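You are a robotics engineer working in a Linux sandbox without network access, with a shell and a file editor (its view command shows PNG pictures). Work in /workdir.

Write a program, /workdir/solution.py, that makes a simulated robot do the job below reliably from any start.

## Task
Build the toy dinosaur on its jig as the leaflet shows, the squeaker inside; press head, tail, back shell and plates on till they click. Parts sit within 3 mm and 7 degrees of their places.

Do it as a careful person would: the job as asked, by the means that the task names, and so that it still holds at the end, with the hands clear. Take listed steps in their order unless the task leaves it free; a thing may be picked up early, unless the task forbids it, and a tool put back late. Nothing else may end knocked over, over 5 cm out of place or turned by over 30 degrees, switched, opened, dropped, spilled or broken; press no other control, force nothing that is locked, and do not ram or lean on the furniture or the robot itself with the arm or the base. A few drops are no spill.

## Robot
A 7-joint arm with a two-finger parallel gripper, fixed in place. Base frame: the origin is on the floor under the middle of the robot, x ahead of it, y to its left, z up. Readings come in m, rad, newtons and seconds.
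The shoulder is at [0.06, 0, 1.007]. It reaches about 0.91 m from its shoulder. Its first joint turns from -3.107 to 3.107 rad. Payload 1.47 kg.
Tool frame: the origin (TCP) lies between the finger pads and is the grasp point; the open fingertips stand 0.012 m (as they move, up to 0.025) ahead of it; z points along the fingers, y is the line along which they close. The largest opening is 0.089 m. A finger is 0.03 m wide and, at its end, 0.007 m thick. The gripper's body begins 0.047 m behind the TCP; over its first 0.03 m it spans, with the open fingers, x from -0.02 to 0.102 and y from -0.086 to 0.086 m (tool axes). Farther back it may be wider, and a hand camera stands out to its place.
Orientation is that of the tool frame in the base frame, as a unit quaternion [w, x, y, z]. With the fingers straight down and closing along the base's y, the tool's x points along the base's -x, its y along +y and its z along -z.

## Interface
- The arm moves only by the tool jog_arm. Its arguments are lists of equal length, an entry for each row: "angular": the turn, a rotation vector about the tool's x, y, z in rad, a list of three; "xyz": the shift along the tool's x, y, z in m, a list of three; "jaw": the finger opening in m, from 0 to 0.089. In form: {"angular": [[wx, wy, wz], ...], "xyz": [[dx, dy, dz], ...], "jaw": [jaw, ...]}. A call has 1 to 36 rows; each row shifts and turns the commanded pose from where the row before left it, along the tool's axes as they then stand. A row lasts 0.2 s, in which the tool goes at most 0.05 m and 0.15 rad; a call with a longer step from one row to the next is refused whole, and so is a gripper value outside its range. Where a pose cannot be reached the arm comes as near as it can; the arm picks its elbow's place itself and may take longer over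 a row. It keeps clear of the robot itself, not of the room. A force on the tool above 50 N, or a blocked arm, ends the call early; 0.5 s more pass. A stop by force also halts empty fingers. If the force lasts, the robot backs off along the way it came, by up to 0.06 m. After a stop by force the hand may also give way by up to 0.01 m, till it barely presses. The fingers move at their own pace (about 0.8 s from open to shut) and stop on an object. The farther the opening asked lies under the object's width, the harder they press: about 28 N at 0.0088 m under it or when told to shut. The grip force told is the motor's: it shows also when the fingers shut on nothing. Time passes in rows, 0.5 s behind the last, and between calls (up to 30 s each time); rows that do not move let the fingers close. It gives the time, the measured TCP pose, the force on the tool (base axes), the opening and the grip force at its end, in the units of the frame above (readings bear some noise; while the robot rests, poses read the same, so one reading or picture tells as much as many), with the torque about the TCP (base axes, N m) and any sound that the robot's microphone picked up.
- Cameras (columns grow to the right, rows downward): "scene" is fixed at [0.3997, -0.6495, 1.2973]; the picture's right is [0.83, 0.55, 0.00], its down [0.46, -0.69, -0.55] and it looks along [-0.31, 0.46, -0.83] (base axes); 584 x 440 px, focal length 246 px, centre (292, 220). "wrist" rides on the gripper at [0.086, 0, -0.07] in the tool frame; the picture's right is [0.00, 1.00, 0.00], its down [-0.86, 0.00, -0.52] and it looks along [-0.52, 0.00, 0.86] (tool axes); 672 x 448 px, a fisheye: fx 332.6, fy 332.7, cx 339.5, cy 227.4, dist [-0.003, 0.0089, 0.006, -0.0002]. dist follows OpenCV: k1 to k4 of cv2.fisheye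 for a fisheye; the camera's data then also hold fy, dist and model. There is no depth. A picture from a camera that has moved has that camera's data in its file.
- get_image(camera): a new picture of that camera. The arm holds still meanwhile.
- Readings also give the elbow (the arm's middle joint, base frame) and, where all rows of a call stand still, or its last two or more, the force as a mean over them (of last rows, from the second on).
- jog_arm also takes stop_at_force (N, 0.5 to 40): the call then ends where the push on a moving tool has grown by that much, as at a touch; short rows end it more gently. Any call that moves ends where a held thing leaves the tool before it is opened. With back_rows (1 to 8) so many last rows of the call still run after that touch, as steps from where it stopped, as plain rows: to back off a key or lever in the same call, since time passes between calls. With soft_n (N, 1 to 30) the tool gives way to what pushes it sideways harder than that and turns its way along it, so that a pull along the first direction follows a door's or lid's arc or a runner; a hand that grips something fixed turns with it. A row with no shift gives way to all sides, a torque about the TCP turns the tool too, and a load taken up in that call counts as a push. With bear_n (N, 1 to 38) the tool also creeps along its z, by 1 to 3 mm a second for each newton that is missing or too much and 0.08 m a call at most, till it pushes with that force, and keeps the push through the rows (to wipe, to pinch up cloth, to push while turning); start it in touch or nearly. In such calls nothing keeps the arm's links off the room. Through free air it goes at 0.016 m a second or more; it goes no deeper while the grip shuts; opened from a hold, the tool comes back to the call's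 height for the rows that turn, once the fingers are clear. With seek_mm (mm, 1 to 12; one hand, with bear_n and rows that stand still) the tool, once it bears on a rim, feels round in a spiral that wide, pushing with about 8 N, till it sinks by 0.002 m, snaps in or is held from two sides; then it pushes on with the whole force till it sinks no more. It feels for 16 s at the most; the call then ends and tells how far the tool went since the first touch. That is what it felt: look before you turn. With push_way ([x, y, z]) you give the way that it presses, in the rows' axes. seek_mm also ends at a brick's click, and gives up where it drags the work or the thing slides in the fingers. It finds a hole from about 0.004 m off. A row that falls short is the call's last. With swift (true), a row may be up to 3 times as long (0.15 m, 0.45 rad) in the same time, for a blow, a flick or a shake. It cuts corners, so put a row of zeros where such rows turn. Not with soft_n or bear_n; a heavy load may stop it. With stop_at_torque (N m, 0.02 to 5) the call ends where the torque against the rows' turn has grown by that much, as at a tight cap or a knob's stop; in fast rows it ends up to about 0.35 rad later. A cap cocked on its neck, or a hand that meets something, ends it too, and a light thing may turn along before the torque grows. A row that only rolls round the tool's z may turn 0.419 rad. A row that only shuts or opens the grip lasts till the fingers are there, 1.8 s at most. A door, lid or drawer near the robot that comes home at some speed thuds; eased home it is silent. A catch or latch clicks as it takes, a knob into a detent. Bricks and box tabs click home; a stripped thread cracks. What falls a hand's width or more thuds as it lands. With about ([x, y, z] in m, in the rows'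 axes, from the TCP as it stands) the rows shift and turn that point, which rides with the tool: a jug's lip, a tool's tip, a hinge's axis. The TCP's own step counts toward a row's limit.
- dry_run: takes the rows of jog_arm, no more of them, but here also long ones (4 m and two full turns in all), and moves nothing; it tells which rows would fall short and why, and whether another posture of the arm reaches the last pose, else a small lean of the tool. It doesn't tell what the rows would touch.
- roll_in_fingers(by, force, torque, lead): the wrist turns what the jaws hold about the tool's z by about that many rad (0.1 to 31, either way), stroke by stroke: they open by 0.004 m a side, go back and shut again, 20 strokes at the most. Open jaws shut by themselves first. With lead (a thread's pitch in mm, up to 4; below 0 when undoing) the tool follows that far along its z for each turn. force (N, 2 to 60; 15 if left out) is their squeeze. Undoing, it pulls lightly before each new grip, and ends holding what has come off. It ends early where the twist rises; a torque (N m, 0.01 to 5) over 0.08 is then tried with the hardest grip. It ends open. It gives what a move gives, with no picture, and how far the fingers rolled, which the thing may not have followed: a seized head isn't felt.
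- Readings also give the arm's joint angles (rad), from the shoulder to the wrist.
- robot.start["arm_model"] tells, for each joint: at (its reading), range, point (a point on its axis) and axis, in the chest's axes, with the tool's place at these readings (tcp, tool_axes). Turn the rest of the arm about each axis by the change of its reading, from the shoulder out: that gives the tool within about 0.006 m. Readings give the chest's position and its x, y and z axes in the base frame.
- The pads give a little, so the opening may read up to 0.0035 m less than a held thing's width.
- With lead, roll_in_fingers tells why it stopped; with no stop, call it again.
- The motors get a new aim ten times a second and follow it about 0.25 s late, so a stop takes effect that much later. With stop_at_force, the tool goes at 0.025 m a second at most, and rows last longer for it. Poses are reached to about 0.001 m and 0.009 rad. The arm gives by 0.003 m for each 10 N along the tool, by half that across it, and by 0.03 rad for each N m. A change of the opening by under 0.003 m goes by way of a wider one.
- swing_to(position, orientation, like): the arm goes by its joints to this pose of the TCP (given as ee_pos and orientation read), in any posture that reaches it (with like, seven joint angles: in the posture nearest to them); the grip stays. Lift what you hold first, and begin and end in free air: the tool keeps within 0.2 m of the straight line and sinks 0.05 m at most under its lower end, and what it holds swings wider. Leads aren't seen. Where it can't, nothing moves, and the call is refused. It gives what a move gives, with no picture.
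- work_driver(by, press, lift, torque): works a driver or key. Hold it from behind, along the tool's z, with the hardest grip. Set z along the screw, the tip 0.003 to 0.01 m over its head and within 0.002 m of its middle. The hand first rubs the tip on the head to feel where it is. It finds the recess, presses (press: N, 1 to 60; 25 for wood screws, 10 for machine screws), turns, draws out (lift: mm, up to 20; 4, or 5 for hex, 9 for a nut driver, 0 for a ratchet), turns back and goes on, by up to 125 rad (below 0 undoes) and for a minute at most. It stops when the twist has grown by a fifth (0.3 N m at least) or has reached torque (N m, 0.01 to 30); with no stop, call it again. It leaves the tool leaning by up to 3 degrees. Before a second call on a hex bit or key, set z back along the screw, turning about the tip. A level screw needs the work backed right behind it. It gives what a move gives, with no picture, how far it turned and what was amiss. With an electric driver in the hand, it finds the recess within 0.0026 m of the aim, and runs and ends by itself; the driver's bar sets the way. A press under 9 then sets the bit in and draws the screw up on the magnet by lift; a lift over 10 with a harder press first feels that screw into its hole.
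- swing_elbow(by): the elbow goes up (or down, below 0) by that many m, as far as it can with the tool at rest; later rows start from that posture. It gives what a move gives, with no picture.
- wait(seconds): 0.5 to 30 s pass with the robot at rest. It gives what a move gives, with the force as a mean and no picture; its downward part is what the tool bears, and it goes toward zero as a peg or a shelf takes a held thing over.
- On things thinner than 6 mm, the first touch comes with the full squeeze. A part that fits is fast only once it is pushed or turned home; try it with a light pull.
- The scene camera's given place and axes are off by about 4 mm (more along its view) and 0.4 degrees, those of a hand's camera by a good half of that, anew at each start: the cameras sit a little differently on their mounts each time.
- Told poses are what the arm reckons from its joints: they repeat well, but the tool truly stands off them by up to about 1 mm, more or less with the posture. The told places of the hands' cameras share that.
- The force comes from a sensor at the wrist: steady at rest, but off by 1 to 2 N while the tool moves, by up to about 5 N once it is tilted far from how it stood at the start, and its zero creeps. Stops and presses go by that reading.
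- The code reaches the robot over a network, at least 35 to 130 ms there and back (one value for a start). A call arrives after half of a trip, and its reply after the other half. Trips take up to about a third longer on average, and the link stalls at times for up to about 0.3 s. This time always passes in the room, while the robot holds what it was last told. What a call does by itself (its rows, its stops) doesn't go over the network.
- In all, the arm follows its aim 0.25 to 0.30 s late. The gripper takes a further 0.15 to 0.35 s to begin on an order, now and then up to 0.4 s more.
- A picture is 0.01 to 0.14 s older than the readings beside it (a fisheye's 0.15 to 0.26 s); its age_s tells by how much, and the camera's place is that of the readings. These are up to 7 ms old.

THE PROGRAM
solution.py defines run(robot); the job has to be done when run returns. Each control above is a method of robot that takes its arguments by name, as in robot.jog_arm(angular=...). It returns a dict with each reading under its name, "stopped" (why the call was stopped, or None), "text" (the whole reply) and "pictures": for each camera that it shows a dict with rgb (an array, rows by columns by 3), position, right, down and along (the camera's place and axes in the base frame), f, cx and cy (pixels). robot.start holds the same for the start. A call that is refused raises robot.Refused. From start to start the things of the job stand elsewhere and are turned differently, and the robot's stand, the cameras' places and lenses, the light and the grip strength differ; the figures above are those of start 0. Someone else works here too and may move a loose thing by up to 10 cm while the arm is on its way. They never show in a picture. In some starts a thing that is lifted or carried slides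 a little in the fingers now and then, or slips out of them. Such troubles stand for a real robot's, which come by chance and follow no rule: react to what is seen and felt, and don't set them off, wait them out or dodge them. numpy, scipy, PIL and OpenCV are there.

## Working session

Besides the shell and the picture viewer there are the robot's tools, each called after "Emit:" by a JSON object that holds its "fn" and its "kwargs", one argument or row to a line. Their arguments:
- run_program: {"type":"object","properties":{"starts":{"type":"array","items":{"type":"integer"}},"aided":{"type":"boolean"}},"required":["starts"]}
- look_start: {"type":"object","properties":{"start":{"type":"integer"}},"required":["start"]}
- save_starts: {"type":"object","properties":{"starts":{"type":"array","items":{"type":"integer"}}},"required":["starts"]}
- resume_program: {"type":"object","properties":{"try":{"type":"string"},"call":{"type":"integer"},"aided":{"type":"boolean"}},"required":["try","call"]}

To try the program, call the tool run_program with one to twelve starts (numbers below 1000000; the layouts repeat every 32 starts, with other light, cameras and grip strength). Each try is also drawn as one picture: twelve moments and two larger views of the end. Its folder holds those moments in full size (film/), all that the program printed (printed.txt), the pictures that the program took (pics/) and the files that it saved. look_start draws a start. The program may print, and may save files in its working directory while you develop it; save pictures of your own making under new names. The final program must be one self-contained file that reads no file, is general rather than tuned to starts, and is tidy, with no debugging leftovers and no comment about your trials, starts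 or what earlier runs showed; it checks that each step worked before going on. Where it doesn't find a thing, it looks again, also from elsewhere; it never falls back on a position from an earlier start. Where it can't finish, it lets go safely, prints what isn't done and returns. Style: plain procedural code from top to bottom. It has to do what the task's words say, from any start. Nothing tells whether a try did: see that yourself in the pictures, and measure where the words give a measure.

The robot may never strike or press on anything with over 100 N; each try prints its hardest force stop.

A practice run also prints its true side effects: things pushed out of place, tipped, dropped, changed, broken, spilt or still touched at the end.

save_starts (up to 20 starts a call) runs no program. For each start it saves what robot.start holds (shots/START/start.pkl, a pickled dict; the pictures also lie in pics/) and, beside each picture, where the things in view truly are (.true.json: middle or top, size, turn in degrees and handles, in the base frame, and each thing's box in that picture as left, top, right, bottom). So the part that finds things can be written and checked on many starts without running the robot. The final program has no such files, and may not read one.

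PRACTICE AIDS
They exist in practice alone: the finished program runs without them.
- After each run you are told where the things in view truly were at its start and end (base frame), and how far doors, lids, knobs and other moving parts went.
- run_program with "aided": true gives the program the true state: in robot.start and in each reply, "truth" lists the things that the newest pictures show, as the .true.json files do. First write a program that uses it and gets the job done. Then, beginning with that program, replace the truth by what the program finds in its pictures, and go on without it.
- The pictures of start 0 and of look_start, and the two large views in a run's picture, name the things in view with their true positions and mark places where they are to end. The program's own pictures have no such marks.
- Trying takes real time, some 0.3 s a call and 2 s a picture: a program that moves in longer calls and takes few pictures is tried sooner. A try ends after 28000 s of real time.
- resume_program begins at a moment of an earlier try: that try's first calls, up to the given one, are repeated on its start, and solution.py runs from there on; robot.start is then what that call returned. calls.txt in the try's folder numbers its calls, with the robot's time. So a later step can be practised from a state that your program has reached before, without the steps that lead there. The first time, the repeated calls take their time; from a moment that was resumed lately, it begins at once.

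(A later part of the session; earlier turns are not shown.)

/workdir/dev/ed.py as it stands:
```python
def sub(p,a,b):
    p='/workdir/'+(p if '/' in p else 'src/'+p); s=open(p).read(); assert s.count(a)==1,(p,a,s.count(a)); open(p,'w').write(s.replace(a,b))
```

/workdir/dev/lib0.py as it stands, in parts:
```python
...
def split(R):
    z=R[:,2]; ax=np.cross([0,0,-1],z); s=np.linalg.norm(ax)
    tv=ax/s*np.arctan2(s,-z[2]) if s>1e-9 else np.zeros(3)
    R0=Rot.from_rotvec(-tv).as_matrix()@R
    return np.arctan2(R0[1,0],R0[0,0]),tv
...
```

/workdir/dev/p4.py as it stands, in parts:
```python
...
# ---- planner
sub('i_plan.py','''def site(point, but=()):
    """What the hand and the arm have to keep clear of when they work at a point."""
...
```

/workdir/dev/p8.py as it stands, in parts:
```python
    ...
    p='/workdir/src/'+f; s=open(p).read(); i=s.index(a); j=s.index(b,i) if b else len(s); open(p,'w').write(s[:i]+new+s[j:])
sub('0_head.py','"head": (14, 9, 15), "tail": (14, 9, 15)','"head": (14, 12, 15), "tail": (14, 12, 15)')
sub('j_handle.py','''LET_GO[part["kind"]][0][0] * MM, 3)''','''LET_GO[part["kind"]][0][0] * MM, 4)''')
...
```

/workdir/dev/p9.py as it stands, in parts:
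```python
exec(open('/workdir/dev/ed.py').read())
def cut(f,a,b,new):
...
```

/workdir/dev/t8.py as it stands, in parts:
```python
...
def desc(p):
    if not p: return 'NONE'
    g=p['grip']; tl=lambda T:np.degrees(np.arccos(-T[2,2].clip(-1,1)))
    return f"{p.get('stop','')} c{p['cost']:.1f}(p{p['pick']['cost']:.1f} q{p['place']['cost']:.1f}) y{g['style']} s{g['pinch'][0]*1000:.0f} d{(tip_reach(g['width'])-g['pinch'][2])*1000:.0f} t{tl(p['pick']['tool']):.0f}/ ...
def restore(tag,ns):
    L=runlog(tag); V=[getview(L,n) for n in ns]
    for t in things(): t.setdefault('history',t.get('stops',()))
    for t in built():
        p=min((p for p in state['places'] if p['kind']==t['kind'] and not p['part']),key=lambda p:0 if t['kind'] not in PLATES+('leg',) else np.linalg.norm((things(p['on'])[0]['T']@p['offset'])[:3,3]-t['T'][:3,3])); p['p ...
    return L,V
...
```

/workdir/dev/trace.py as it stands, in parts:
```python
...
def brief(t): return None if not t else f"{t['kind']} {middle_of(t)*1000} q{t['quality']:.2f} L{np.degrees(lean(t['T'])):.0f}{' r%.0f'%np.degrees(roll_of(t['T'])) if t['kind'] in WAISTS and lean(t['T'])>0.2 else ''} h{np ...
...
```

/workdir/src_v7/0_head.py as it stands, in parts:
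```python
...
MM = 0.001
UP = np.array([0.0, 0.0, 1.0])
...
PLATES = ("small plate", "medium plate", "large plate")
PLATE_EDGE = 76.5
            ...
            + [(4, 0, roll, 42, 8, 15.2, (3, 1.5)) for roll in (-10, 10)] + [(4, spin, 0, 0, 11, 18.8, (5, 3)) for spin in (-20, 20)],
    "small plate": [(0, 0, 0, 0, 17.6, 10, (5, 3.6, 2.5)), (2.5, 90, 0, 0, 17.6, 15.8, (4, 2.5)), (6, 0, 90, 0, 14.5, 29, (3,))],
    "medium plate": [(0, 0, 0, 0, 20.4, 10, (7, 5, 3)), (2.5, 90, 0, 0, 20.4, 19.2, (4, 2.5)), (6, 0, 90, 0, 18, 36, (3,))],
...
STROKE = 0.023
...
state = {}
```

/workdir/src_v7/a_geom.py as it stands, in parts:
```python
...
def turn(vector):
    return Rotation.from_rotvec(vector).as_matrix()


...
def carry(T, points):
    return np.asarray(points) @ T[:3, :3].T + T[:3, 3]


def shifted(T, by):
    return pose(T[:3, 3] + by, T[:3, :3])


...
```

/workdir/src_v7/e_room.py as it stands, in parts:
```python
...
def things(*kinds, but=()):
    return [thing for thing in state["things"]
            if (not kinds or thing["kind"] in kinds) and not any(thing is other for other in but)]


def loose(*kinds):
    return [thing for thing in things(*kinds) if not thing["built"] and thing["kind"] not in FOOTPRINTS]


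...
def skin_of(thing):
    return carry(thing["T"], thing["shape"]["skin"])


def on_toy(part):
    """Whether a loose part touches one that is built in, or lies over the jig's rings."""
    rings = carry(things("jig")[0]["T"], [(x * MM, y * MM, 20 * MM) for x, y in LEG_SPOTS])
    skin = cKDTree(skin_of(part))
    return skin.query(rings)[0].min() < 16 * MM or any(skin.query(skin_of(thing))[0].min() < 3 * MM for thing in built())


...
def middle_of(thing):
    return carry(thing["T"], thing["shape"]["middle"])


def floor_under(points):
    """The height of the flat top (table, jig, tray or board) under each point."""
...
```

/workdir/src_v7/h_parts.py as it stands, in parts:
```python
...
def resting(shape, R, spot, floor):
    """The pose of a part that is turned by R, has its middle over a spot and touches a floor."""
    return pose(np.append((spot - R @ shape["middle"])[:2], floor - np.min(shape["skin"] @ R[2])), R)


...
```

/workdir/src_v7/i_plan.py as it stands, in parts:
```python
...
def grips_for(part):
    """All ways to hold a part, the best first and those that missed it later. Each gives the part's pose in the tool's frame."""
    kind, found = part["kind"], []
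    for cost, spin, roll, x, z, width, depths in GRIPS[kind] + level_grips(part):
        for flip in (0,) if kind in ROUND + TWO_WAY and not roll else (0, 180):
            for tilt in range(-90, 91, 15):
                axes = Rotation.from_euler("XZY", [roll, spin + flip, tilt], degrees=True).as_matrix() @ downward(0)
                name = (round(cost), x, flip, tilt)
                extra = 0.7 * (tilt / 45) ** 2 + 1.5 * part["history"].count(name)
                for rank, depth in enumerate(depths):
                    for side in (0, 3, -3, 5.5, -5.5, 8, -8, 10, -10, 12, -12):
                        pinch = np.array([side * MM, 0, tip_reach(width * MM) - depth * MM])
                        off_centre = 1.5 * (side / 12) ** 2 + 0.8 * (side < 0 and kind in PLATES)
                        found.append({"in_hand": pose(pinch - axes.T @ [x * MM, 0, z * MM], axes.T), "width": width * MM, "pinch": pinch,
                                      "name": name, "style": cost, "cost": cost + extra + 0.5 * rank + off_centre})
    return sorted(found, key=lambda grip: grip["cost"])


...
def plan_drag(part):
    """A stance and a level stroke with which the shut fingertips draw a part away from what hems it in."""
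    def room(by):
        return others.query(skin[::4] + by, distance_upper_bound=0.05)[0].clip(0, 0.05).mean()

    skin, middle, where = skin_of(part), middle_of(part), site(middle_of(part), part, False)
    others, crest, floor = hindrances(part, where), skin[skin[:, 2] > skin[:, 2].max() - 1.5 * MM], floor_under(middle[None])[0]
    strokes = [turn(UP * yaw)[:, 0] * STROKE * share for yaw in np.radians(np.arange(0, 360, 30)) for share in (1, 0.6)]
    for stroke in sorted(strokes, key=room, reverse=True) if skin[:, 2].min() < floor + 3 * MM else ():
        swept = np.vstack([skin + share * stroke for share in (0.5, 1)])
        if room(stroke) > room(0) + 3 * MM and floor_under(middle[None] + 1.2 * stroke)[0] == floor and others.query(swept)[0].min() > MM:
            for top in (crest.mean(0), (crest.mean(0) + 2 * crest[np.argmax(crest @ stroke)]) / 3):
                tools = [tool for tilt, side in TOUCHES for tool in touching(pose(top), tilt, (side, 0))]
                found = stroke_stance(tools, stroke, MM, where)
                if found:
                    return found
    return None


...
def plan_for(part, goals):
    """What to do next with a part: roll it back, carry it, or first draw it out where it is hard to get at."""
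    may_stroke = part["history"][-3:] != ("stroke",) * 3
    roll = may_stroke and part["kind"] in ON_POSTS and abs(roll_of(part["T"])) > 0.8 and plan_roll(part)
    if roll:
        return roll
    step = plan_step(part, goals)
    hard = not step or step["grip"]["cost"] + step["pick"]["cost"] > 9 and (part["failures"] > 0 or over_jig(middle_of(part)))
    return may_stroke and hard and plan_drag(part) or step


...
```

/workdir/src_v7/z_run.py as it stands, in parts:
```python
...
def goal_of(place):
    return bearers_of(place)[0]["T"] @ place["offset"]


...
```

View /workdir/runs/042_start451/film.png

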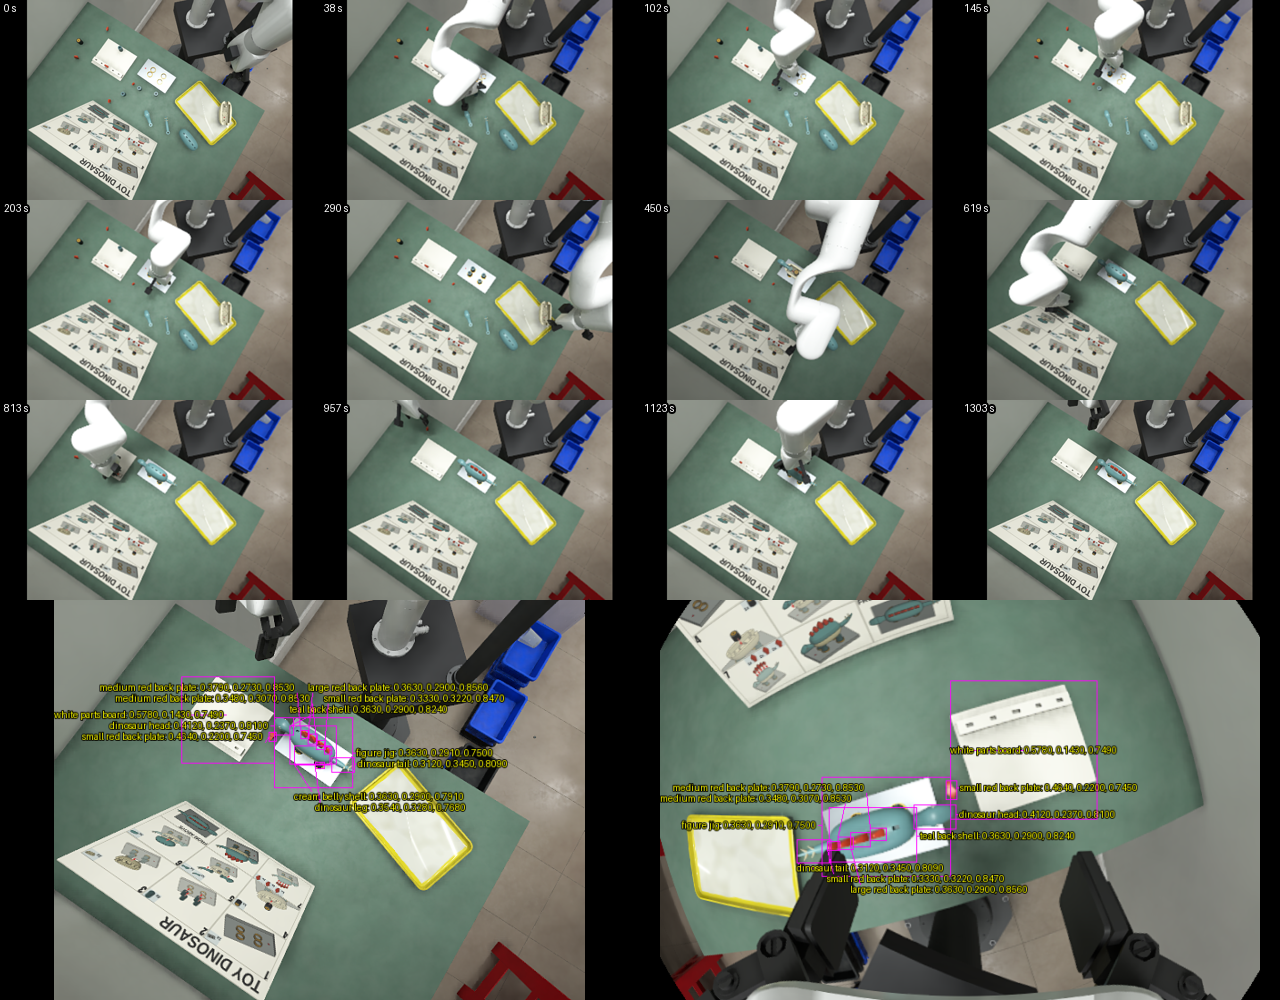

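```bash
cd /workdir && cat > dev/t30.py <<'E'
import glob,re,collections,numpy as np
R=[]
for f in sorted(glob.glob('/workdir/runs/0[234][0-9]_start*/trace.txt')):
    tag=f.split('/')[-2]; txt=open(f).read()
    if int(tag[:3])<22 or 'FORCED' in txt or 'LAYOUT' in txt: continue
    cur=None; rs=[]
    for l in txt.split('\n'):
        m=re.search(r'plan_step (\w+(?: plate)?) .*y([\d.]+) s(-?\d+) d(\d+) t(\d+)/(\d+)',l)
        if m: cur=dict(tag=tag,kind=m.group(1).split()[-1],y=float(m.group(2)),s=abs(int(m.group(3))),d=int(m.group(4)),t=int(m.group(5)),lost=0,t0=0)
        if 'pick_up True' in l and cur: cur['t0']=int(l.split('s')[0]); rs.append(cur)
        if 'give_up LOST' in l and cur: cur['lost']=1; cur['dt']=int(l.split('s')[0])-cur['t0']
    for r in rs: r['n']=sum(x['lost'] for x in rs)
    R+=rs
tags={r['tag']:r['n'] for r in R}; print(collections.Counter(tags.values()))
def tab(name,key,sel=lambda r:True):
    G=collections.defaultdict(list)
    for r in R:
        if sel(r): G[key(r)].append(r['lost'])
    print(name,' '.join(f"{k}:{sum(v)}/{len(v)}" for k,v in sorted(G.items())))
tab('kind',lambda r:r['kind'])
for k in('plate','leg','back'):
    tab(k+' depth',lambda r:r['d'],lambda r:r['kind']==k); tab(k+' side',lambda r:r['s'],lambda r:r['kind']==k); tab(k+' style',lambda r:r['y'],lambda r:r['kind']==k)
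print(sorted(r['dt'] for r in R if r['lost']))
S=collections.defaultdict(str)
for r in R:
    if r['n']: S[r['tag']]+=r['kind'][0].upper() if r['lost'] else '.'
print(*S.items(),sep='\n')
E
python3 dev/t30.py
```

```text
Counter({0: 90, 1: 13, 2: 6, 3: 4, 4: 1})
kind back:6/112 belly:2/128 head:2/133 leg:6/433 plate:19/593 squeaker:2/107 tail:4/141
plate depth 2:12/105 3:0/14 4:1/33 5:2/183 6:0/44 7:3/158 9:1/56
plate side 0:1/89 3:3/36 6:3/228 8:3/147 10:3/33 12:6/60
plate style 0.0:12/497 2.5:7/91 6.0:0/5
leg depth 3:0/23 5:0/7 8:6/403
leg side 0:6/359 3:0/21 6:0/26 8:0/18 10:0/4 12:0/5
leg style 0.0:6/432 4.0:0/1
back depth 2:2/19 4:4/86 5:0/5 6:0/1 9:0/1
back side 0:4/92 3:1/14 6:1/5 8:0/1
back style 0.0:6/106 4.0:0/4 5.0:0/2
[2, 2, 3, 3, 3, 3, 3, 3, 3, 3, 3, 3, 3, 4, 4, 4, 4, 4, 4, 4, 4, 4, 5, 5, 5, 5, 5, 5, 5, 5, 5, 6, 6, 6, 6, 7, 7, 8, 10, 11, 38]
('024_start100', '...............P..')
('024_start114', '...................P..')
('025_start12', 'BB')
('026_start143', '..........P.....')
('026_start145', '.......T.......')
('026_start148', '..........P......')
('029_start161', '..L..S...T...........')
('030_start193', '............P...')
('030_start196', '.........B...P')
('030_start197', '.........P....')
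('030_start214', '........B.....P.')
('031_start196', '.P...')
('037_start403', '......H.........')
('038_start428', '...L........P..P....')
('040_start439', '.............P....')
('040_start445', '.........BB.........')
('040_start446', '......H..B.......')
('040_start447', 'L.......T.......')
('041_start446', '............P..PP..')
('042_start451', '..........P.....P.PP')
('042_start452', '.........B......')
('042_start454', '.....S.........')
('042_start458', '.L...............')
('042_start459', '..L.L....T.......')
```

```bash
cd /workdir && grep -B6 -A12 "locate FAILED" runs/042_start448/trace.txt | cut -c1-170; echo; grep -B14 -A16 -m1 "tail away" runs/042_start453/trace.txt | cut -c1-170
```

```text
387s c256 v53 sits squeaker home [-0.8  0.4 -0.2] 0.0 cs0.89
396s c262 v55 inspect head [ 286.6 -130.3  754.9] r0.07 -> head [ 290.9 -127.8  754.7] q0.81 L0 h28 views 2
396s c262 v55 plan_step head c3.9(p1.0 q1.5) y0 s8 d3 t30/30 m7
411s c266 v56 has_stayed True [-0.6  0.3 -1. ]
416s c269 v56 come_down floor 0.0 miss [-0.6  0.3 -0.6]
420s c272 v56 pick_up True gap 17.9/18.3
425s c277 v57 locate FAILED belly
425s c277 v57 aim hand q0.59 [-0.4 -0.7 -0.6] [-0.7  0.2 -0.8] goal None
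425s c277 v57 deliver FAILED gap 17.9
434s c284 v59 aim hand q0.55 [0.8 0.6 0. ] [-0.2 -0.   0.3] goal [0. 0. 0.]
444s c290 v59 give_up set down
452s c297 v61 inspect head [652.5 227.5 754.9] r0.07 -> head [652.8 225.9 754.8] q0.85 L0 h-30 views 2
463s c304 v63 sits belly home [-0.1  0.2  0.2] -0.1 cs0.86
463s c304 v63 sits squeaker home [-0.4  0.6  0.3] 0.0 cs0.97
463s c304 v63 plan_step head c1.7(p0.0 q1.4) y0 s6 d5 t0/0 m7
479s c312 v64 come_down floor 0.0 miss [0.5 0.7 0.4]
483s c315 v64 pick_up True gap 17.9/18.3
491s c321 v65 aim hand q0.70 [-1.4 -0.6 -0.7] [ 0.2  0.4 -0.5] goal [-0.3 -0.1  0.1]
496s c325 v66 aim hand q0.69 [-0.1 -0.1 -0.2] [ 0.1 -0.1  0. ] goal [-0.2 -0.4  0.2]

440s c308 v61 sits head home [-0.2  0.4 -0.5] 0.5 cs0.81
447s c314 v63 inspect small [524.4 211.1 754.5] r0.07 -> small plate [525.  212.  754.4] q0.78 L0 h63 views 2
447s c314 v63 plan_step small plate STAGE-slot c4.5(p0.1 q0.3) y0 s3 d5 t0/0 m7
461s c324 v64 pick_up True gap 9.9/10.0
466s c328 v65 aim hand q0.76 [ 0.5 -0.7  0.4] [ 2.1 -0.2 -0.4] goal [-1.3 -0.4  0.2]
471s c332 v66 aim hand q0.80 [ 0.1 -0.1 -0.3] [ 0.4  0.1 -0.7] goal [-1.4 -0.1  0.4]
475s c335 v66 set_in ok short -1.4 F[-0.5, -0.9, 1.2] 3N:7.8 5N:8.3
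489s c346 v68 inspect tail [269.4 234.4 752.9] r0.07 -> tail [269.8 234.7 753. ] q0.81 L0 h99 views 2
489s c346 v68 plan_step tail c2.8(p0.8 q1.2) y0 s6 d3 t15/15 m7
511s c356 v69 pick_up True gap 17.9/18.6
517s c361 v70 aim hand q0.45 [ 0.2 -1.2  2.2] [ 0.3 -0.9 -0.9] goal [-0.3 -0.1 -0. ]
523s c365 v71 aim hand q0.57 [ 0.2 -0.4 -0.1] [ 0.2 -0.2 -0.3] goal [-0.5  0.1 -0. ]
526s c367 v71 set_in ok short 11.5 F[-0.4, -0.5, 0.6] 4N:6.4
542s c378 v71 press tail False 3N:7.4 6N:6.9 9N:0.0 12N:0.0 16N:0.3!
549s c385 v73 sits tail away [-0.4 -0.2 -0. ] -0.2 cs-1.00
556s c391 v75 sits tail away [-0.4 -0.2 -0. ] -0.2 cs-1.00
562s c397 v77 inspect tail [481.3 239.6 806.8] r0.16 -> tail [510.9 212.7 756.2] q0.71 L73 r73 h-16 views 2
574s c403 v79 inspect tail [510.9 212.7 756.2] r0.07 -> tail [512.  213.6 759.7] q0.71 L65 r63 h-17 views 2
587s c409 v81 sits belly home [-0.1 -0.7  0.3] -0.4 cs0.84
587s c409 v81 sits squeaker home [0.2 0.1 0.3] 0.0 cs0.97
587s c409 v81 sits head home [-0.   0.2 -0.3] 0.6 cs0.78
587s c409 v81 plan_step tail c9.7(p5.5 q2.8) y0 s-3 d2 t57/30 m3
624s c415 v82 has_stayed True [-0.6 -0.5 -1.2]
631s c419 v82 come_down floor -0.0 miss [-0.1  0.5  0.3]
635s c422 v82 pick_up True gap 18.2/18.6
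643s c429 v83 aim hand q0.60 [-1.3 -0.3  1. ] [ 0.5 -0.4  1.3] goal [-0.7  0.6 -0.1]
648s c433 v84 aim hand q0.69 [ 0.  -0.   0.6] [ 1.  -0.1  0.8] goal [-0.5  0.9  0.1]
651s c435 v84 set_in ok short 5.0 F[-1.3, 0.0, 1.2] 4N:12.9!
663s c443 v84 HEARD snap
664s c444 v84 press tail True 3N:11.8
672s c451 v86 sits tail home [0.1 0.  0.3] -0.5 cs0.78
```

```bash
cd /workdir && cat >> dev/t30.py <<'E'
print()
tab('plate y,d,s',lambda r:(r['y'],r['d'] if r['d']<4 else 4,'s>=10' if r['s']>=10 else 's<10'),lambda r:r['kind']=='plate')
tab('in slip starts',lambda r:(r['y'],r['d'] if r['d']<4 else 4,'s>=10' if r['s']>=10 else 's<10'),lambda r:r['kind']=='plate' and r['n'])
for r in R:
    if r['lost'] and r['kind']=='plate': print(r['tag'],r['y'],r['s'],r['d'],r['t'],r['dt'])
E
python3 dev/t30.py | tail -22; cat > /tmp/s.py <<'E'
import glob,re,collections
c=collections.Counter()
for f in sorted(glob.glob('/workdir/runs/0[234][0-9]_start*/trace.txt')):
    cur=None
    for l in open(f):
        m=re.search(r'plan_step (\w+(?: plate)?)',l)
        if m: cur=m.group(1); first=True
        m=re.search(r'aim hand q([\d.]+) \[(.*?)\]',l)
        if m and cur and first:
            first=False; z=float(m.group(2).split()[2])
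            if z>2.2 and float(m.group(1))>0.55: print(f.split('/')[-2],cur,m.group(2),end=' | ')
E
python3 /tmp/s.py
```

```text
plate y,d,s (0.0, 2, 's<10'):2/19 (0.0, 2, 's>=10'):3/6 (0.0, 3, 's<10'):0/7 (0.0, 3, 's>=10'):0/2 (0.0, 4, 's<10'):6/423 (0.0, 4, 's>=10'):1/40 (2.5, 2, 's<10'):2/41 (2.5, 2, 's>=10'):5/39 (2.5, 4, 's<10'):0/7 (2.5, 4, 's>=10'):0/4 (6.0, 3, 's<10'):0/3 (6.0, 3, 's>=10'):0/2
in slip starts (0.0, 2, 's<10'):2/6 (0.0, 2, 's>=10'):3/4 (0.0, 3, 's<10'):0/1 (0.0, 3, 's>=10'):0/1 (0.0, 4, 's<10'):6/89 (0.0, 4, 's>=10'):1/13 (2.5, 2, 's<10'):2/13 (2.5, 2, 's>=10'):5/20 (2.5, 4, 's<10'):0/1 (6.0, 3, 's<10'):0/2 (6.0, 3, 's>=10'):0/1
024_start100 0.0 3 2 45 5
024_start114 0.0 6 4 1 3
026_start143 0.0 3 7 15 4
026_start148 2.5 12 2 60 3
030_start193 2.5 0 2 0 5
030_start196 0.0 6 9 0 5
030_start197 2.5 3 2 30 10
030_start214 0.0 8 5 15 4
031_start196 0.0 6 2 45 3
038_start428 2.5 12 2 60 3
038_start428 2.5 12 2 60 2
040_start439 0.0 8 5 15 5
041_start446 0.0 10 7 0 7
041_start446 2.5 12 2 60 3
041_start446 2.5 12 2 60 5
042_start451 0.0 8 7 0 8
042_start451 0.0 12 2 47 6
042_start451 0.0 10 2 0 3
042_start451 0.0 10 2 0 4
021_start12 back 1.6 1.2 3.1 | 023_start28 back 0.7 0.9 5.4 | 023_start8 head  0.3 -0.6  3.5 | 026_start149 back -0.5 -0.   4.9 | 030_start202 back  0.3 -0.5  3.7 | 030_start211 medium plate -1.3  0.7  2.8 | 035_start361 medium plate  1.1 -0.2  3.4 | 038_start428 back 0.9 0.6 5.2 | 040_start438 back  1.  -0.4  3.4 | 040_start447 medium plate -2.  -0.6  2.7 | 
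```

```bash
cd /workdir && cat > /tmp/e6.py <<'E'
exec(open('/workdir/dev/ed.py').read())
sub('i_plan.py','''    def room(by):
        return others.query(skin[::4] + by, distance_upper_bound=0.05)[0].clip(0, 0.05).mean()

''','''    def room(by):
        return others.query(skin[::4] + by)[0].clip(0, 0.05).mean() + 0.5 * min(tall.query((middle + by)[:2])[0], 0.09)

''')
sub('i_plan.py','''    strokes = [turn(UP * yaw)[:, 0] * STROKE''','''    tall = cKDTree(where["cloud"][where["cloud"][:, 2] > floor + 0.035, :2])
    strokes = [turn(UP * yaw)[:, 0] * STROKE''')
sub('i_plan.py','''    return may_stroke and hard and plan_drag(part) or step''','''    return (may_stroke or not step) and hard and plan_drag(part) or step''')
sub('i_plan.py','cost + extra + 0.5 * rank + off_centre','cost + extra + 0.5 * rank ** 2 + off_centre')
sub('i_plan.py','(side < 0 and kind in PLATES)','(side < 0 and kind in PLATES and not spin)')
sub('0_head.py','(0, 0, 0, 0, 17.6, 10, (5, 3.6, 2.5))','(0, 0, 0, 0, 17.6, 10, (5, 4, 2.5))')
E
python3 /tmp/e6.py; cat > dev/t31.py <<'E'
exec(open('/workdir/dev/t8.py').read().split("if __name__")[0])
def sim(part,goals):
    out=[]
    for k in range(7):
        t0=time.time(); p=plan_for(part,goals)
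        if p and 'stroke' in p:
            out.append(f"drag{(things('jig')[0]['T'][:3,:3].T@p['stroke']*1000).round()[:2]}"); part['T']=shifted(part['T'],0.9*p['stroke']); part['history']+=('stroke',)
        else: return out+[desc(p)]
    return out
def scene(tag,n):
    L,V=restore(tag,[n]); e=[p for p in state['places'] if not p['part']]
    part=min(loose(e[0]['kind']),key=lambda t:np.linalg.norm((middle_of(t)-state['tool'][:3,3])[:2])); state['things']=things(but=[t for t in loose() if t is not part])
    return part,[goal_of(e[0])]
if __name__=='__main__':
  if sys.argv[1]=='x':
    part,goals=scene('042_start451',163); print(brief(part),sim(part,goals))
    part,goals=scene('042_start451',152); print(brief(part),sim(part,goals))
  else:
    rng=np.random.default_rng(int(sys.argv[1])); part,goals=scene(sys.argv[2],int(sys.argv[3])); J=things('jig')[0]['T']
    for i in range(int(sys.argv[4])):
        while True:
            x,y=rng.uniform(-150,150),rng.uniform(-85,85); spot=carry(J,[x*MM,y*MM,0]); fl=floor_under(spot[None])[0]
            edge=rng.random()<0.25
            R=turn(UP*rng.uniform(0,6.3))@(turn([0,np.radians(-PLATE_EDGE),0]) if edge else turn([0,-np.pi/2,0])@turn(UP*np.pi/2))
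            part.update(T=resting(part['shape'],R,spot,fl),history=(),failures=1)
            if np.ptp(floor_under(skin_of(part)))==0 and not on_toy(part) and not(abs(x)<60 and abs(y)<30): break
        t0=time.time(); print(f"{x:.0f} {y:.0f} {'edge' if edge else 'flat'} h{np.degrees(np.arctan2(*(J[:3,:3].T@part['T'][:3,2])[1::-1])):.0f}",*sim(part,goals),f'{time.time()-t0:.0f}s',flush=True)
E
export OMP_NUM_THREADS=1; (timeout 570 python3 dev/t31.py 0 042_start451 163 14 > /tmp/o0 2>&1 & timeout 570 python3 dev/t31.py x > /tmp/o1 2>&1;  timeout 500 python3 dev/t31.py 1 042_start451 163 12 >> /tmp/o1 2>&1; wait); cat /tmp/o0 /tmp/o1
```

```text
41 -39 edge h-127 NONE 85s
94 70 flat h130 drag[ 5. 22.] drag[-7. 22.] slot c16.9(p6.0 q2.0) y2.5 s-12 d2 t60/30 m7 21s
13 74 flat h-132 drag[ 5. 22.] lying c18.8(p0.8 q0.2) y2.5 s0 d2 t0/0 m7 22s
107 -79 flat h-69 drag[  7. -22.] drag[ -5. -22.] slot c18.0(p7.3 q1.9) y2.5 s-12 d2 t60/30 m7 23s
-142 -64 flat h101 lying c19.1(p0.8 q0.4) y2.5 s0 d2 t0/0 m7 9s
-109 38 flat h-21 drag[-17.  16.] drag[-7. 22.] lying c18.9(p0.9 q0.2) y2.5 s0 d2 t0/0 m7 28s
-4 66 flat h-4 lying c21.1(p1.2 q0.4) y6 s-8 d3 t0/0 m7 5s
-125 57 flat h-46 lying c18.8(p0.8 q0.2) y2.5 s0 d2 t0/0 m7 9s
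113 -75 flat h-79 drag[  7. -22.] drag[ -5. -22.] slot c18.8(p8.1 q1.9) y2.5 s-12 d2 t60/30 m7 26s
-60 29 edge h-153 NONE 115s
-40 -67 flat h-158 drag[ -5. -22.] drag[ -5. -22.] drag[-22.  -7.] slot c15.9(p5.4 q1.7) y2.5 s-12 d2 t60/30 m7 31s
-18 77 flat h21 drag[ 5. 22.] slot c13.9(p3.3 q1.7) y2.5 s-12 d2 t60/30 m7 17s
36 84 flat h33 slot c14.1(p3.6 q1.7) y2.5 s-12 d2 t60/30 m7 11s
77 -0 flat h151 NONE 76s
small plate [463.7 219.3 745. ] q0.79 L90 h137 ['drag[ 5. 22.]', 'lying c19.4(p1.3 q0.2) y2.5 s-3 d2 t0/0 m5']
small plate [645.1 155.9 760.5] q0.77 L0 h135 [' c3.5(p1.8 q0.1) y0 s10 d4 t0/0 m7']
4 77 edge h-150 drag[ 5. 22.]  c5.9(p0.6 q2.2) y0 s8 d4 t2/75 m7 33s
15 -80 flat h61 drag[ -5. -22.] lying c21.3(p3.1 q0.3) y2.5 s3 d2 t0/0 m7 24s
-110 -16 edge h-38 NONE 85s
75 -37 flat h-139 drag[10. -9.] slot c22.2(p11.7 q1.6) y2.5 s-12 d2 t60/30 m7 32s
138 38 flat h-33 drag[-7. 22.] drag[-7. 22.] slot c14.2(p3.6 q1.7) y2.5 s-12 d2 t60/30 m7 15s
-102 80 flat h-91 lying c18.8(p0.8 q0.2) y2.5 s0 d2 t0/0 m7 8s
37 47 flat h-162 NONE 58s
-138 5 flat h-110 lying c24.0(p2.8 q1.4) y6 s12 d3 t30/30 m7 33s
-68 -84 flat h127 lying c21.2(p2.4 q0.3) y2.5 s-8 d2 t0/0 m7 10s
101 -37 edge h98 drag[22. -5.] edge c11.0(p2.5 q0.4) y0 s3 d5 t2/2 m3 21s
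92 79 edge h41  c5.7(p2.2 q0.4) y0 s-12 d4 t47/30 m7 12s
118 -13 flat h-124 NONE 68s
```

```bash
cd /workdir && cat > dev/t32.py <<'E'
import glob,re,collections,numpy as np
R=collections.defaultdict(list)
for f in sorted(glob.glob('/workdir/runs/0[234][0-9]_start*/trace.txt')):
    tag=f.split('/')[-2]; ls=open(f).read().split('\n')
    if int(tag[:3])<24: continue
    kind=None
    for i,l in enumerate(ls):
        m=re.search(r'plan_step (\w+(?: plate)?) (STAGE)?',l)
        if m: kind=m.group(1).split()[-1]+('-slot' if m.group(2) else ''); aims=[]
        m=re.search(r'aim hand q([\d.]+) \[(.*?)\]',l)
        if m: aims.append((m.group(1),m.group(2)))
        m=re.search(r'set_in (\w+) short (-?[\d.]+) F\[.*?\](.*)',l)
        if m: R[kind].append((tag,m.group(1),float(m.group(2)),m.group(3),[' '.join(x.split()[3:])[:44] for x in ls[i+1:i+4] if 'HEARD' not in x][:2],aims[:2]))
for k,rs in R.items():
    s=np.array([r[2] for r in rs if r[1]=='ok']); print(k,len(rs),'failed',sum(r[1]!='ok' for r in rs),np.percentile(s,[0,5,50,95,100]).round(1),'tries',collections.Counter(len(re.findall(r' [34]N:',r[3])) for r in rs))
    if k in('head','tail'):
        for r in rs:
            if r[2]>6.5 or r[3].count('4N')>1: print('   ',*r)
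E
python3 dev/t32.py | cut -c1-250
```

```text
leg 438 failed 1 [-0.8 -0.1  0.6  1.3  3.1] tries Counter({1: 405, 2: 31, 0: 1, 3: 1})
belly 108 failed 0 [-0.7 -0.2  0.5  1.2  1.4] tries Counter({1: 108})
squeaker 106 failed 0 [-2.7 -0.2  0.5  0.9  2.1] tries Counter({1: 105, 2: 1})
head 109 failed 0 [ 5.   5.3  6.1  8.8 11. ] tries Counter({1: 106, 3: 2, 2: 1})
    024_start100 ok 9.0  4N:8.7 ['press head True 3N:5.7 6N:1.9 9N:4.9', 'sits head home [-0.2 0.4 -0.6] 0.2 cs0.92'] [('0.74', '-0.2 -0.4 -0.6'), ('0.76', ' 0.4 -0.  -0.2')]
    024_start110 ok 6.8  4N:11.3 ['press head True 3N:6.8 6N:0.8 9N:4.6', 'sits head home [-0.5 0.2 -0.1] 0.8 cs0.68'] [('0.74', '-0.9  0.6 -1.2'), ('0.72', '-0.1  0.6  0.1')]
    024_start125 ok 6.9  4N:10.7 ['press head True 3N:5.0 6N:0.7 9N:4.7', 'sits head home [-0.1 0.4 0.1] 0.8 cs0.83'] [('0.69', ' 0.3 -0.7 -0.2'), ('0.67', ' 0.1 -0.5  0.2')]
    026_start129 ok 6.6  4N:11.6 ['press head True 3N:8.2 6N:0.8 9N:4.3', 'sits head home [-0.6 0.4 -0.7] 0.6 cs0.71'] [('0.59', '-0.   0.3 -1.4'), ('0.59', ' 0.2 -0.1 -0.3')]
    026_start130 ok 6.4  4N:2.7 4N:2.0 4N:11.6 ['press head True 3N:7.0 6N:0.7 9N:4.7', 'sits head home [-0.3 0.3 -0.4] 0.3 cs0.74'] [('0.72', '-1.1  0.4 -2.8'), ('0.73', '-0.8  0.2 -0.1')]
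    026_start143 ok 6.8  4N:10.6 ['press head True 3N:5.9 6N:0.9 9N:4.2', 'sits head home [-0.2 -0.1 0.1] -0.6 cs0.77'] [('0.73', '0.3 0.1 1.7'), ('0.74', '-0.1 -0.  -0.1')]
    026_start145 ok 6.6  4N:2.4 4N:1.9 4N:11.6 ['press head True 3N:6.6 6N:0.7 9N:4.1', 'sits head home [ 0.2 -0.1 -0.3] 0.3 cs0.80'] [('0.71', '-1.2 -0.8 -3.1'), ('0.74', '-0.6 -0.3  0.4')]
    030_start193 ok 9.3  4N:8.2 ['press head True 3N:7.4 6N:0.9 9N:1.6', 'sits head home [-0.1 0.6 0.5] 0.4 cs0.65'] [('0.63', '-0.6 -0.1 -1.3'), ('0.69', '-0.2  0.1 -0.1')]
    030_start196 ok 6.9  4N:10.8 ['press head True 3N:7.5 6N:0.8 9N:4.4', 'sits head home [-0.1 0.3 -0.3] -0.0 cs0.83'] [('0.64', ' 0.2 -1.   0.6'), ('0.66', '-0.  -0.7 -0.3')]
    030_start199 ok 6.6  4N:11.1 ['press head True 3N:7.7 6N:0.6 9N:0.8', 'sits head home [-0. 0.4 -0.2] 0.4 cs0.73'] [('0.68', '-0.5 -0.5  0.6'), ('0.68', '-0.1  0.1  0.2')]
    032_start238 ok 10.0  4N:8.5 ['press head True 3N:6.1 6N:1.7 9N:4.5', 'sits head home [ 0.1 0.1 -0. ] 0.1 cs0.66'] [('0.70', '-1.1 -0.6 -1.4'), ('0.73', '-0.3 -0.2  0.1')]
    034_start335 ok 7.1  4N:10.3 ['press head True 3N:7.8 6N:0.6 9N:4.8', 'sits head home [-0.1 -0. -0.3] -0.3 cs0.77'] [('0.69', '-0.6 -0.6 -1. '), ('0.71', '-0.1 -0.1  0.1')]
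    035_start354 ok 8.7  4N:8.9 ['press head True 3N:5.7 6N:1.2 9N:5.3', 'sits head home [-0. 0.4 -0.3] -0.3 cs0.77'] [('0.67', '-0.7  0.7 -0.3'), ('0.68', '0.  0.3 0. ')]
    035_start361 ok 6.9  4N:10.7! ['press head True 3N:5.8 6N:0.2 9N:5.1', 'sits head home [-0.3 -0.1 -0.4] -0.1 cs0.85'] [('0.66', '-1.1  0.7 -1.5'), ('0.68', '-0.4  0.2 -0. ')]
    035_start368 ok 8.2  4N:9.8 ['press head True 3N:6.7 6N:0.5 9N:5.3', 'sits head home [ 0.1 -0.3 -0.1] 0.2 cs0.84'] [('0.72', '-1.4  0.4 -0.8'), ('0.73', '-0.4  0.1 -0.1')]
    037_start389 ok 7.0  4N:11.3 ['press head True 3N:5.7 6N:0.9 9N:4.8', 'sits head home [ 0.1 0.2 -0.5] 0.2 cs0.87'] [('0.70', '0.2 1.  1.1'), ('0.71', '-0.4  0.3  0.1')]
    037_start397 ok 6.7  4N:10.8! ['press head True 3N:6.3 6N:0.6 9N:1.5', 'sits head home [ 0.1 -0.4 0.5] -0.5 cs0.76'] [('0.57', '-0.4 -0.3 -0.3'), ('0.57', '-0.2 -0.3 -0. ')]
    037_start403 ok 6.8  4N:11.6 ['press head True 3N:8.0 6N:0.1 9N:4.7', 'sits head home [-0.2 -0. -0.1] 0.4 cs0.72'] [('0.72', '-1.2 -0.3 -1.4'), ('0.73', '-0.4 -0.1 -0.2')]
    037_start421 ok 6.6  4N:11.0! ['press head True 3N:6.2 6N:1.1 9N:4.0', 'sits head home [-0.3 0.4 -0.6] 0.7 cs0.83'] [('0.64', '-0.6  0.6 -0.7'), ('0.65', '0.1 0.3 0. ')]
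    038_start427 ok 6.6  4N:11.2 ['press head True 3N:6.8 6N:1.1 9N:4.2', 'sits head home [-0.1 -0. 0.1] 0.2 cs0.61'] [('0.74', '-0.2  0.  -0.9'), ('0.64', ' 0.3  0.1 -0.1')]
    038_start428 ok 8.7  4N:8.8 ['press head True 3N:6.2 6N:1.3 9N:4.2', 'sits head home [ 0.1 0.1 -0.1] -0.1 cs0.78'] [('0.60', ' 0.5  0.5 -1.3'), ('0.78', ' 0.8 -0.1  0.6')]
    038_start429 ok 8.9  4N:8.7 ['press head True 3N:6.1 6N:1.7 9N:0.9 12N:3.7', 'sits head home [ 0.2 -0.3 -0.3] 0.4 cs0.84'] [('0.73', '-0.4 -0.5 -1.2'), ('0.61', '-0.  -0.4 -0.1')]
    038_start430 ok 6.6  4N:11.2 ['press head True 3N:6.3 6N:0.7 9N:4.4', 'sits head home [-0.1 0. -0.3] -0.0 cs0.68'] [('0.63', '-1.3 -0.1 -1.6'), ('0.70', '-0.3 -0.1  0.5')]
    038_start432 ok 8.8  4N:9.5 ['press head True 3N:6.7 6N:1.7 9N:4.3', 'sits head home [ 0.1 -0.1 -0.1] 0.1 cs0.74'] [('0.62', '-1.9 -0.3 -1.3'), ('0.72', '-0.3 -0.2  0. ')]
    038_start433 ok 8.5  4N:9.3 ['press head True 3N:4.5 6N:2.3 9N:0.8', 'sits head home [0.3 0. 0.1] 0.6 cs0.81'] [('0.84', ' 0.8 -0.3  0.4'), ('0.75', ' 0.3  0.1 -0.4')]
    038_start434 ok 6.3  4N:4.3 4N:11.4 ['press head True 3N:6.0 6N:1.2 9N:4.5', 'sits head home [ 0.2 -0.4 0.1] 0.9 cs0.82'] [('0.74', ' 0.1 -0.5 -0.8'), ('0.76', ' 0.1 -0.1 -0.3')]
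    040_start440 ok 6.9  4N:11.7 ['press head True 3N:7.3 6N:1.0 9N:4.0', 'sits head home [-0. 0.3 -0. ] -0.3 cs0.80'] [('0.62', '-1.3  0.4 -1.8'), ('0.67', '-0.4  0.3 -0.5')]
    040_start444 ok 11.0  4N:7.1 ['press head False 3N:13.2 6N:0.0 9N:0.0 12N:0', 'sits head away [-0. -0.3 0.2] -0.2 cs-1.00'] [('0.67', ' 1.1 -0.3 -0.5'), ('0.68', ' 0.5 -0.2 -0.6')]
    041_start445 ok 6.7  4N:10.8! ['press head True 3N:6.5 6N:1.2 9N:4.5', 'sits head home [-0.2 0.4 -0.4] 0.1 cs0.85'] [('0.74', ' 0.4  0.9 -0.2'), ('0.66', ' 0.4  0.4 -0.2')]
tail 107 failed 1 [ 3.3  3.8  4.5  5.2 11.5] tries Counter({1: 103, 3: 2, 8: 1, 11: 1})
    024_start110 ok 4.8  4N:5.2 4N:4.2 4N:12.8! ['press tail True 3N:10.4', 'sits tail home [0.5 0.5 0.6] -0.3 cs0.80'] [('0.62', '-0.5  0.5 -1. '), ('0.69', ' 0.2  0.1 -0.4')]
    026_start145 ok 10.0  4N:3.5 4N:3.8 4N:2.2 4N:4.8 4N:3.0 4N:2.9 4N:2.0 4N:8.4 ['press tail True 3N:11.0', 'sits tail home [0.6 0.5 0.8] -1.7 cs0.77'] [('0.30', '-0.  0.  0.'), ('0.30', '-0. -0. -0.')]
    038_start429 ok 4.1  4N:3.2 4N:2.2 4N:14.6! ['press tail True 3N:10.5', 'sits tail home [0.1 0.2 0. ] 0.1 cs0.84'] [('0.75', '0.1 0.4 1. '), ('0.71', '-0.1  0.3  0. ')]
    040_start441 FAILED 19.8  4N:1.5 4N:1.9 4N:1.7 4N:1.7 4N:0.6 4N:1.5 4N:0.8 4N:1.4 4N:1.5 4N:1.1 4N:2.0 ['deliver FAILED gap 18.5', 'aim hand q0.55 [ 0.8 -0. 0.1] [ 0.6 -0.4 0.5'] [('0.61', '-0.6  0.2 -0. '), ('0.57', '-0.1  0.   0.2')]
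    042_start453 ok 11.5  4N:6.4 ['press tail False 3N:7.4 6N:6.9 9N:0.0 12N:0.', 'sits tail away [-0.4 -0.2 -0. ] -0.2 cs-1.00'] [('0.45', ' 0.2 -1.2  2.2'), ('0.57', ' 0.2 -0.4 -0.1')]
back 106 failed 2 [0.3 0.6 1.4 2.2 2.5] tries Counter({1: 103, 2: 1, 11: 1, 0: 1})
plate 514 failed 5 [-8.4 -0.7  0.6  2.6 12.5] tries Counter({1: 493, 3: 9, 11: 4, 7: 4, 2: 3, 0: 1})
plate-slot 53 failed 0 [-7.1 -2.   0.3  5.1  6.5] tries Counter({1: 47, 2: 3, 3: 2, 6: 1})
```

```bash
cd /workdir && grep -B19 -A22 -m1 "set_in FAILED" runs/040_start441/trace.txt | cut -c1-200; for f in $(grep -l "set_in FAILED" runs/0[234][0-9]_start*/trace.txt); do echo $f; grep -E "plan_step|set_in FAILED" $f | grep -B1 "set_in FAILED" | cut -c1-170; done 2>/dev/null | tail -60
```

```text
436s c299 v59 press head True 3N:7.3 6N:1.0 9N:4.4
444s c306 v61 sits head home [ 0.1  0.3 -0.2] 1.0 cs0.75
454s c313 v63 inspect tail [448.  713.4 753. ] r0.07 -> tail [446.8 713.3 752.7] q0.82 L0 h121 views 2
454s c313 v63 plan_step tail c13.8(p9.4 q1.6) y0 s12 d2 t30/30 m14
473s c319 v64 has_stayed True [ 0.2  0.1 -1.3]
478s c322 v64 come_down floor 0.0 miss [-0.8  0.5 -0.1]
482s c325 v64 pick_up True gap 18.5/18.6
525s c335 v65 aim hand q0.61 [-0.6  0.2 -0. ] [-0.   0.7 -0. ] goal [-2.   0.2 -0.3]
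529s c339 v66 aim hand q0.57 [-0.1  0.   0.2] [-0.1  0.4  0. ] goal [-1.9 -0.  -0.1]
534s c345 v67 aim hand q0.55 [-0.1  0.1 -0.1] [-0.2 -0.4 -0.2] goal [-1.7  0.1 -0.1]
540s c351 v68 aim hand q0.55 [-0.2  0.2 -0. ] [-0.3 -0.1 -0.5] goal [-1.7  0.  -0.1]
545s c357 v69 aim hand q0.54 [-0.5  0.2 -0.7] [ 0.  -0.9  0.1] goal [-1.6 -0.1 -0.1]
550s c363 v70 aim hand q0.53 [0.1 0.1 0.1] [-0.  -0.3  0.1] goal [-1.7  0.  -0.1]
556s c369 v71 aim hand q0.51 [-0.1 -0.  -0.2] [0.  0.1 0.2] goal [-1.6 -0.1 -0.1]
561s c375 v72 aim hand q0.52 [ 0.1  0.2 -0.2] [ 0.  -0.2 -0.2] goal [-1.7  0.2 -0.1]
566s c381 v73 aim hand q0.52 [-0.1 -0.1 -0.1] [-0.3 -0.4 -0.2] goal [-1.8  0.2 -0.2]
572s c387 v74 aim hand q0.50 [-0.3  0.2 -0.3] [-0.   0.1  0.1] goal [-1.5  0.1  0. ]
577s c393 v75 aim hand q0.52 [0.1 0.1 0.2] [-0.2 -0.2 -0.3] goal [-1.6 -0.1 -0. ]
582s c399 v76 aim hand q0.50 [0.1 0.3 0. ] [-0.2  0.2 -0.5] goal [-1.7 -0.  -0. ]
586s c402 v76 set_in FAILED short 19.8 F[0.0, -0.4, 0.0] 4N:1.5 4N:1.9 4N:1.7 4N:1.7 4N:0.6 4N:1.5 4N:0.8 4N:1.4 4N:1.5 4N:1.1 4N:2.0
586s c402 v76 deliver FAILED gap 18.5
591s c408 v78 aim hand q0.55 [ 0.8 -0.   0.1] [ 0.6 -0.4  0.5] goal [0. 0. 0.]
601s c414 v78 give_up set down
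609s c421 v80 inspect tail [477.5 132.5 753. ] r0.07 -> tail [494.  117.1 753. ] q0.79 L0 h-118 views 2
615s c427 v82 sits belly home [-0.4 -0.5  0.1] 0.2 cs0.85
615s c427 v82 sits squeaker home [-0.2 -0.   0.2] 0.0 cs0.94
615s c427 v82 sits head home [ 0.   0.3 -0.2] 0.9 cs0.73
615s c427 v82 plan_step tail c1.6(p0.0 q1.3) y0 s-6 d5 t0/0 m7
628s c434 v83 come_down floor 0.0 miss [-0.2 -0.9 -0.9]
632s c437 v83 pick_up True gap 18.1/18.6
636s c441 v84 aim hand q0.77 [-0.5 -0.4 -0.3] [-0.2 -0.1  1.5] goal [-0.7  0.1  0.1]
640s c445 v85 aim hand q0.76 [-0.6 -0.1 -0.3] [-0.1 -0.3  0.1] goal [-0.5 -0.2  0.2]
643s c447 v85 set_in ok short 3.5 F[-0.2, -0.5, 0.1] 4N:15.1!
653s c454 v85 HEARD snap
654s c455 v85 press tail True 3N:11.8
662s c462 v87 sits tail home [0.4 0.2 0.6] 0.5 cs0.80
669s c468 v89 sits belly home [-0.5 -0.6  0.2] -0.0 cs0.88
669s c468 v89 sits squeaker home [-0.3  0.   0.1] 0.0 cs0.75
669s c468 v89 sits head home [-0.   0.2 -0.2] 1.0 cs0.71
669s c468 v89 sits tail home [0.1 0.7 1.4] -0.0 cs0.84
678s c474 v91 inspect back [277.  541.  765.1] r0.07 -> back [276.1 541.5 765. ] q0.76 L0 h6 views 2
678s c474 v91 plan_step back c0.6(p0.0 q0.1) y0 s0 d4 t0/0 m7
runs/022_start1/trace.txt
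423s c272 v55 plan_step head c2.3(p0.2 q0.0) y2 s0 d9 t0/0 m7
460s c294 v58 set_in FAILED short -3.8 F[-1.2, -0.1, 1.8] 3N:16.2 5N:5.9!
runs/022_start29/trace.txt
458s c314 v67 plan_step head c2.8(p0.0 q0.1) y2 s-3 d6 t0/0 m7
488s c336 v70 set_in FAILED short -1.5 F[1.7, -0.2, 3.9] 3N:14.4 5N:4.6!
runs/022_start3/trace.txt
76s c34 v11 plan_step leg c0.1(p0.1 q0.0) y0 s0 d8 t1/0 m7
105s c53 v14 set_in FAILED short 16.1 F[-0.8, -1.4, 10.2]
runs/022_start4/trace.txt
465s c314 v61 plan_step head c4.2(p0.9 q0.2) y2 s0 d3 t15/15 m5
501s c336 v64 set_in FAILED short -3.0 F[2.7, -0.5, 1.9] 3N:17.4 5N:3.2!
runs/022_start8/trace.txt
171s c85 v20 plan_step leg c6.1(p0.9 q2.5) y0 s-10 d3 t48/45 m7
235s c113 v23 set_in FAILED short -4.6 F[-0.3, -0.1, 0.4] 3N:14.6!
runs/023_start14/trace.txt
1216s c525 v120 plan_step head c2.1(p0.4 q1.3) y0 s-6 d5 t40/0 m7
1265s c549 v124 set_in FAILED short 20.5 F[0.7, -0.2, 0.3] 3N:7.8
runs/023_start8/trace.txt
606s c313 v69 plan_step head c1.7(p0.0 q1.4) y0 s-6 d5 t0/0 m7
641s c337 v73 set_in FAILED short 19.7 F[0.2, -0.3, -0.6] 3N:8.2
runs/029_start161/trace.txt
200s c131 v32 plan_step leg c0.0(p0.0 q0.0) y0 s0 d8 t0/0 m7
247s c150 v35 set_in FAILED short 25.7 F[-0.3, -0.6, 0.2]
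--
1197s c756 v149 plan_step medium plate c1.0(p0.0 q0.1) y0 s6 d5 t1/0 m7
1221s c775 v152 set_in FAILED short 16.3 F[0.3, 0.1, 0.2]
runs/030_start200/trace.txt
791s c520 v102 plan_step medium plate c1.5(p0.2 q0.6) y0 s-8 d7 t15/15 m7
892s c612 v115 set_in FAILED short 16.2 F[-0.4, 0.6, 0.4] 3N:5.2 5N:0.1 3N:3.9 5N:0.1 3N:4.4 5N:0.0 3N:2.1 5N:0.0 3N:1.3 5N:0.1 3N:1.5 5N:0.2 3N:2.8 5N:0.0 3N:2.3 5N:0.0 
runs/038_start435/trace.txt
624s c434 v85 plan_step medium plate c0.8(p0.1 q0.4) y0 s-6 d7 t15/15 m7
719s c526 v98 set_in FAILED short 16.5 F[0.3, 0.2, 0.5] 3N:2.6 5N:0.1 3N:2.4 5N:0.1 3N:2.6 5N:0.1 3N:1.8 5N:0.0 3N:1.6 5N:0.5 3N:1.1 5N:0.1 3N:1.4 5N:0.0 3N:0.1 5N:0.0 3N
753s c553 v104 plan_step medium plate c0.8(p0.1 q0.3) y0 s-6 d7 t15/15 m7
849s c646 v117 set_in FAILED short 16.2 F[0.5, 0.1, 0.2] 3N:1.9 5N:0.0 3N:2.4 5N:0.1 3N:0.5 5N:-0.1 3N:0.8 5N:0.0 3N:0.7 5N:0.2 3N:0.2 5N:0.1 3N:0.1 5N:0.0 3N:0.3 5N:0.1 
runs/040_start437/trace.txt
896s c582 v115 plan_step small plate c0.9(p0.1 q0.4) y0 s-6 d5 t15/15 m7
1000s c674 v128 set_in FAILED short 17.7 F[-0.4, -0.4, -0.9] 3N:5.8 5N:0.6 3N:3.4 5N:1.8 3N:2.9 5N:1.1 3N:0.5 5N:0.3 3N:0.5 5N:0.3 3N:2.0 5N:0.2 3N:1.6 5N:0.2 3N:1.7 5N:0
runs/040_start441/trace.txt
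454s c313 v63 plan_step tail c13.8(p9.4 q1.6) y0 s12 d2 t30/30 m14
586s c402 v76 set_in FAILED short 19.8 F[0.0, -0.4, 0.0] 4N:1.5 4N:1.9 4N:1.7 4N:1.7 4N:0.6 4N:1.5 4N:0.8 4N:1.4 4N:1.5 4N:1.1 4N:2.0
runs/040_start445/trace.txt
809s c518 v111 plan_step back c0.9(p0.3 q0.1) y0 s0 d4 t17/0 m7
907s c610 v124 set_in FAILED short 13.4 F[-0.5, -0.6, -0.1] 3N:6.5 5N:0.0 3N:6.1 5N:0.2 3N:5.6 5N:0.1 3N:6.1 5N:0.4 3N:5.0 5N:0.1 3N:1.0 5N:1.4 3N:1.8 5N:1.3 3N:0.7 5N:4.
runs/040_start446/trace.txt
619s c439 v96 plan_step back c1.5(p0.2 q0.2) y0 s-3 d2 t15/15 m7
666s c473 v101 set_in FAILED short 31.0 F[-0.7, -0.1, -1.0]
```

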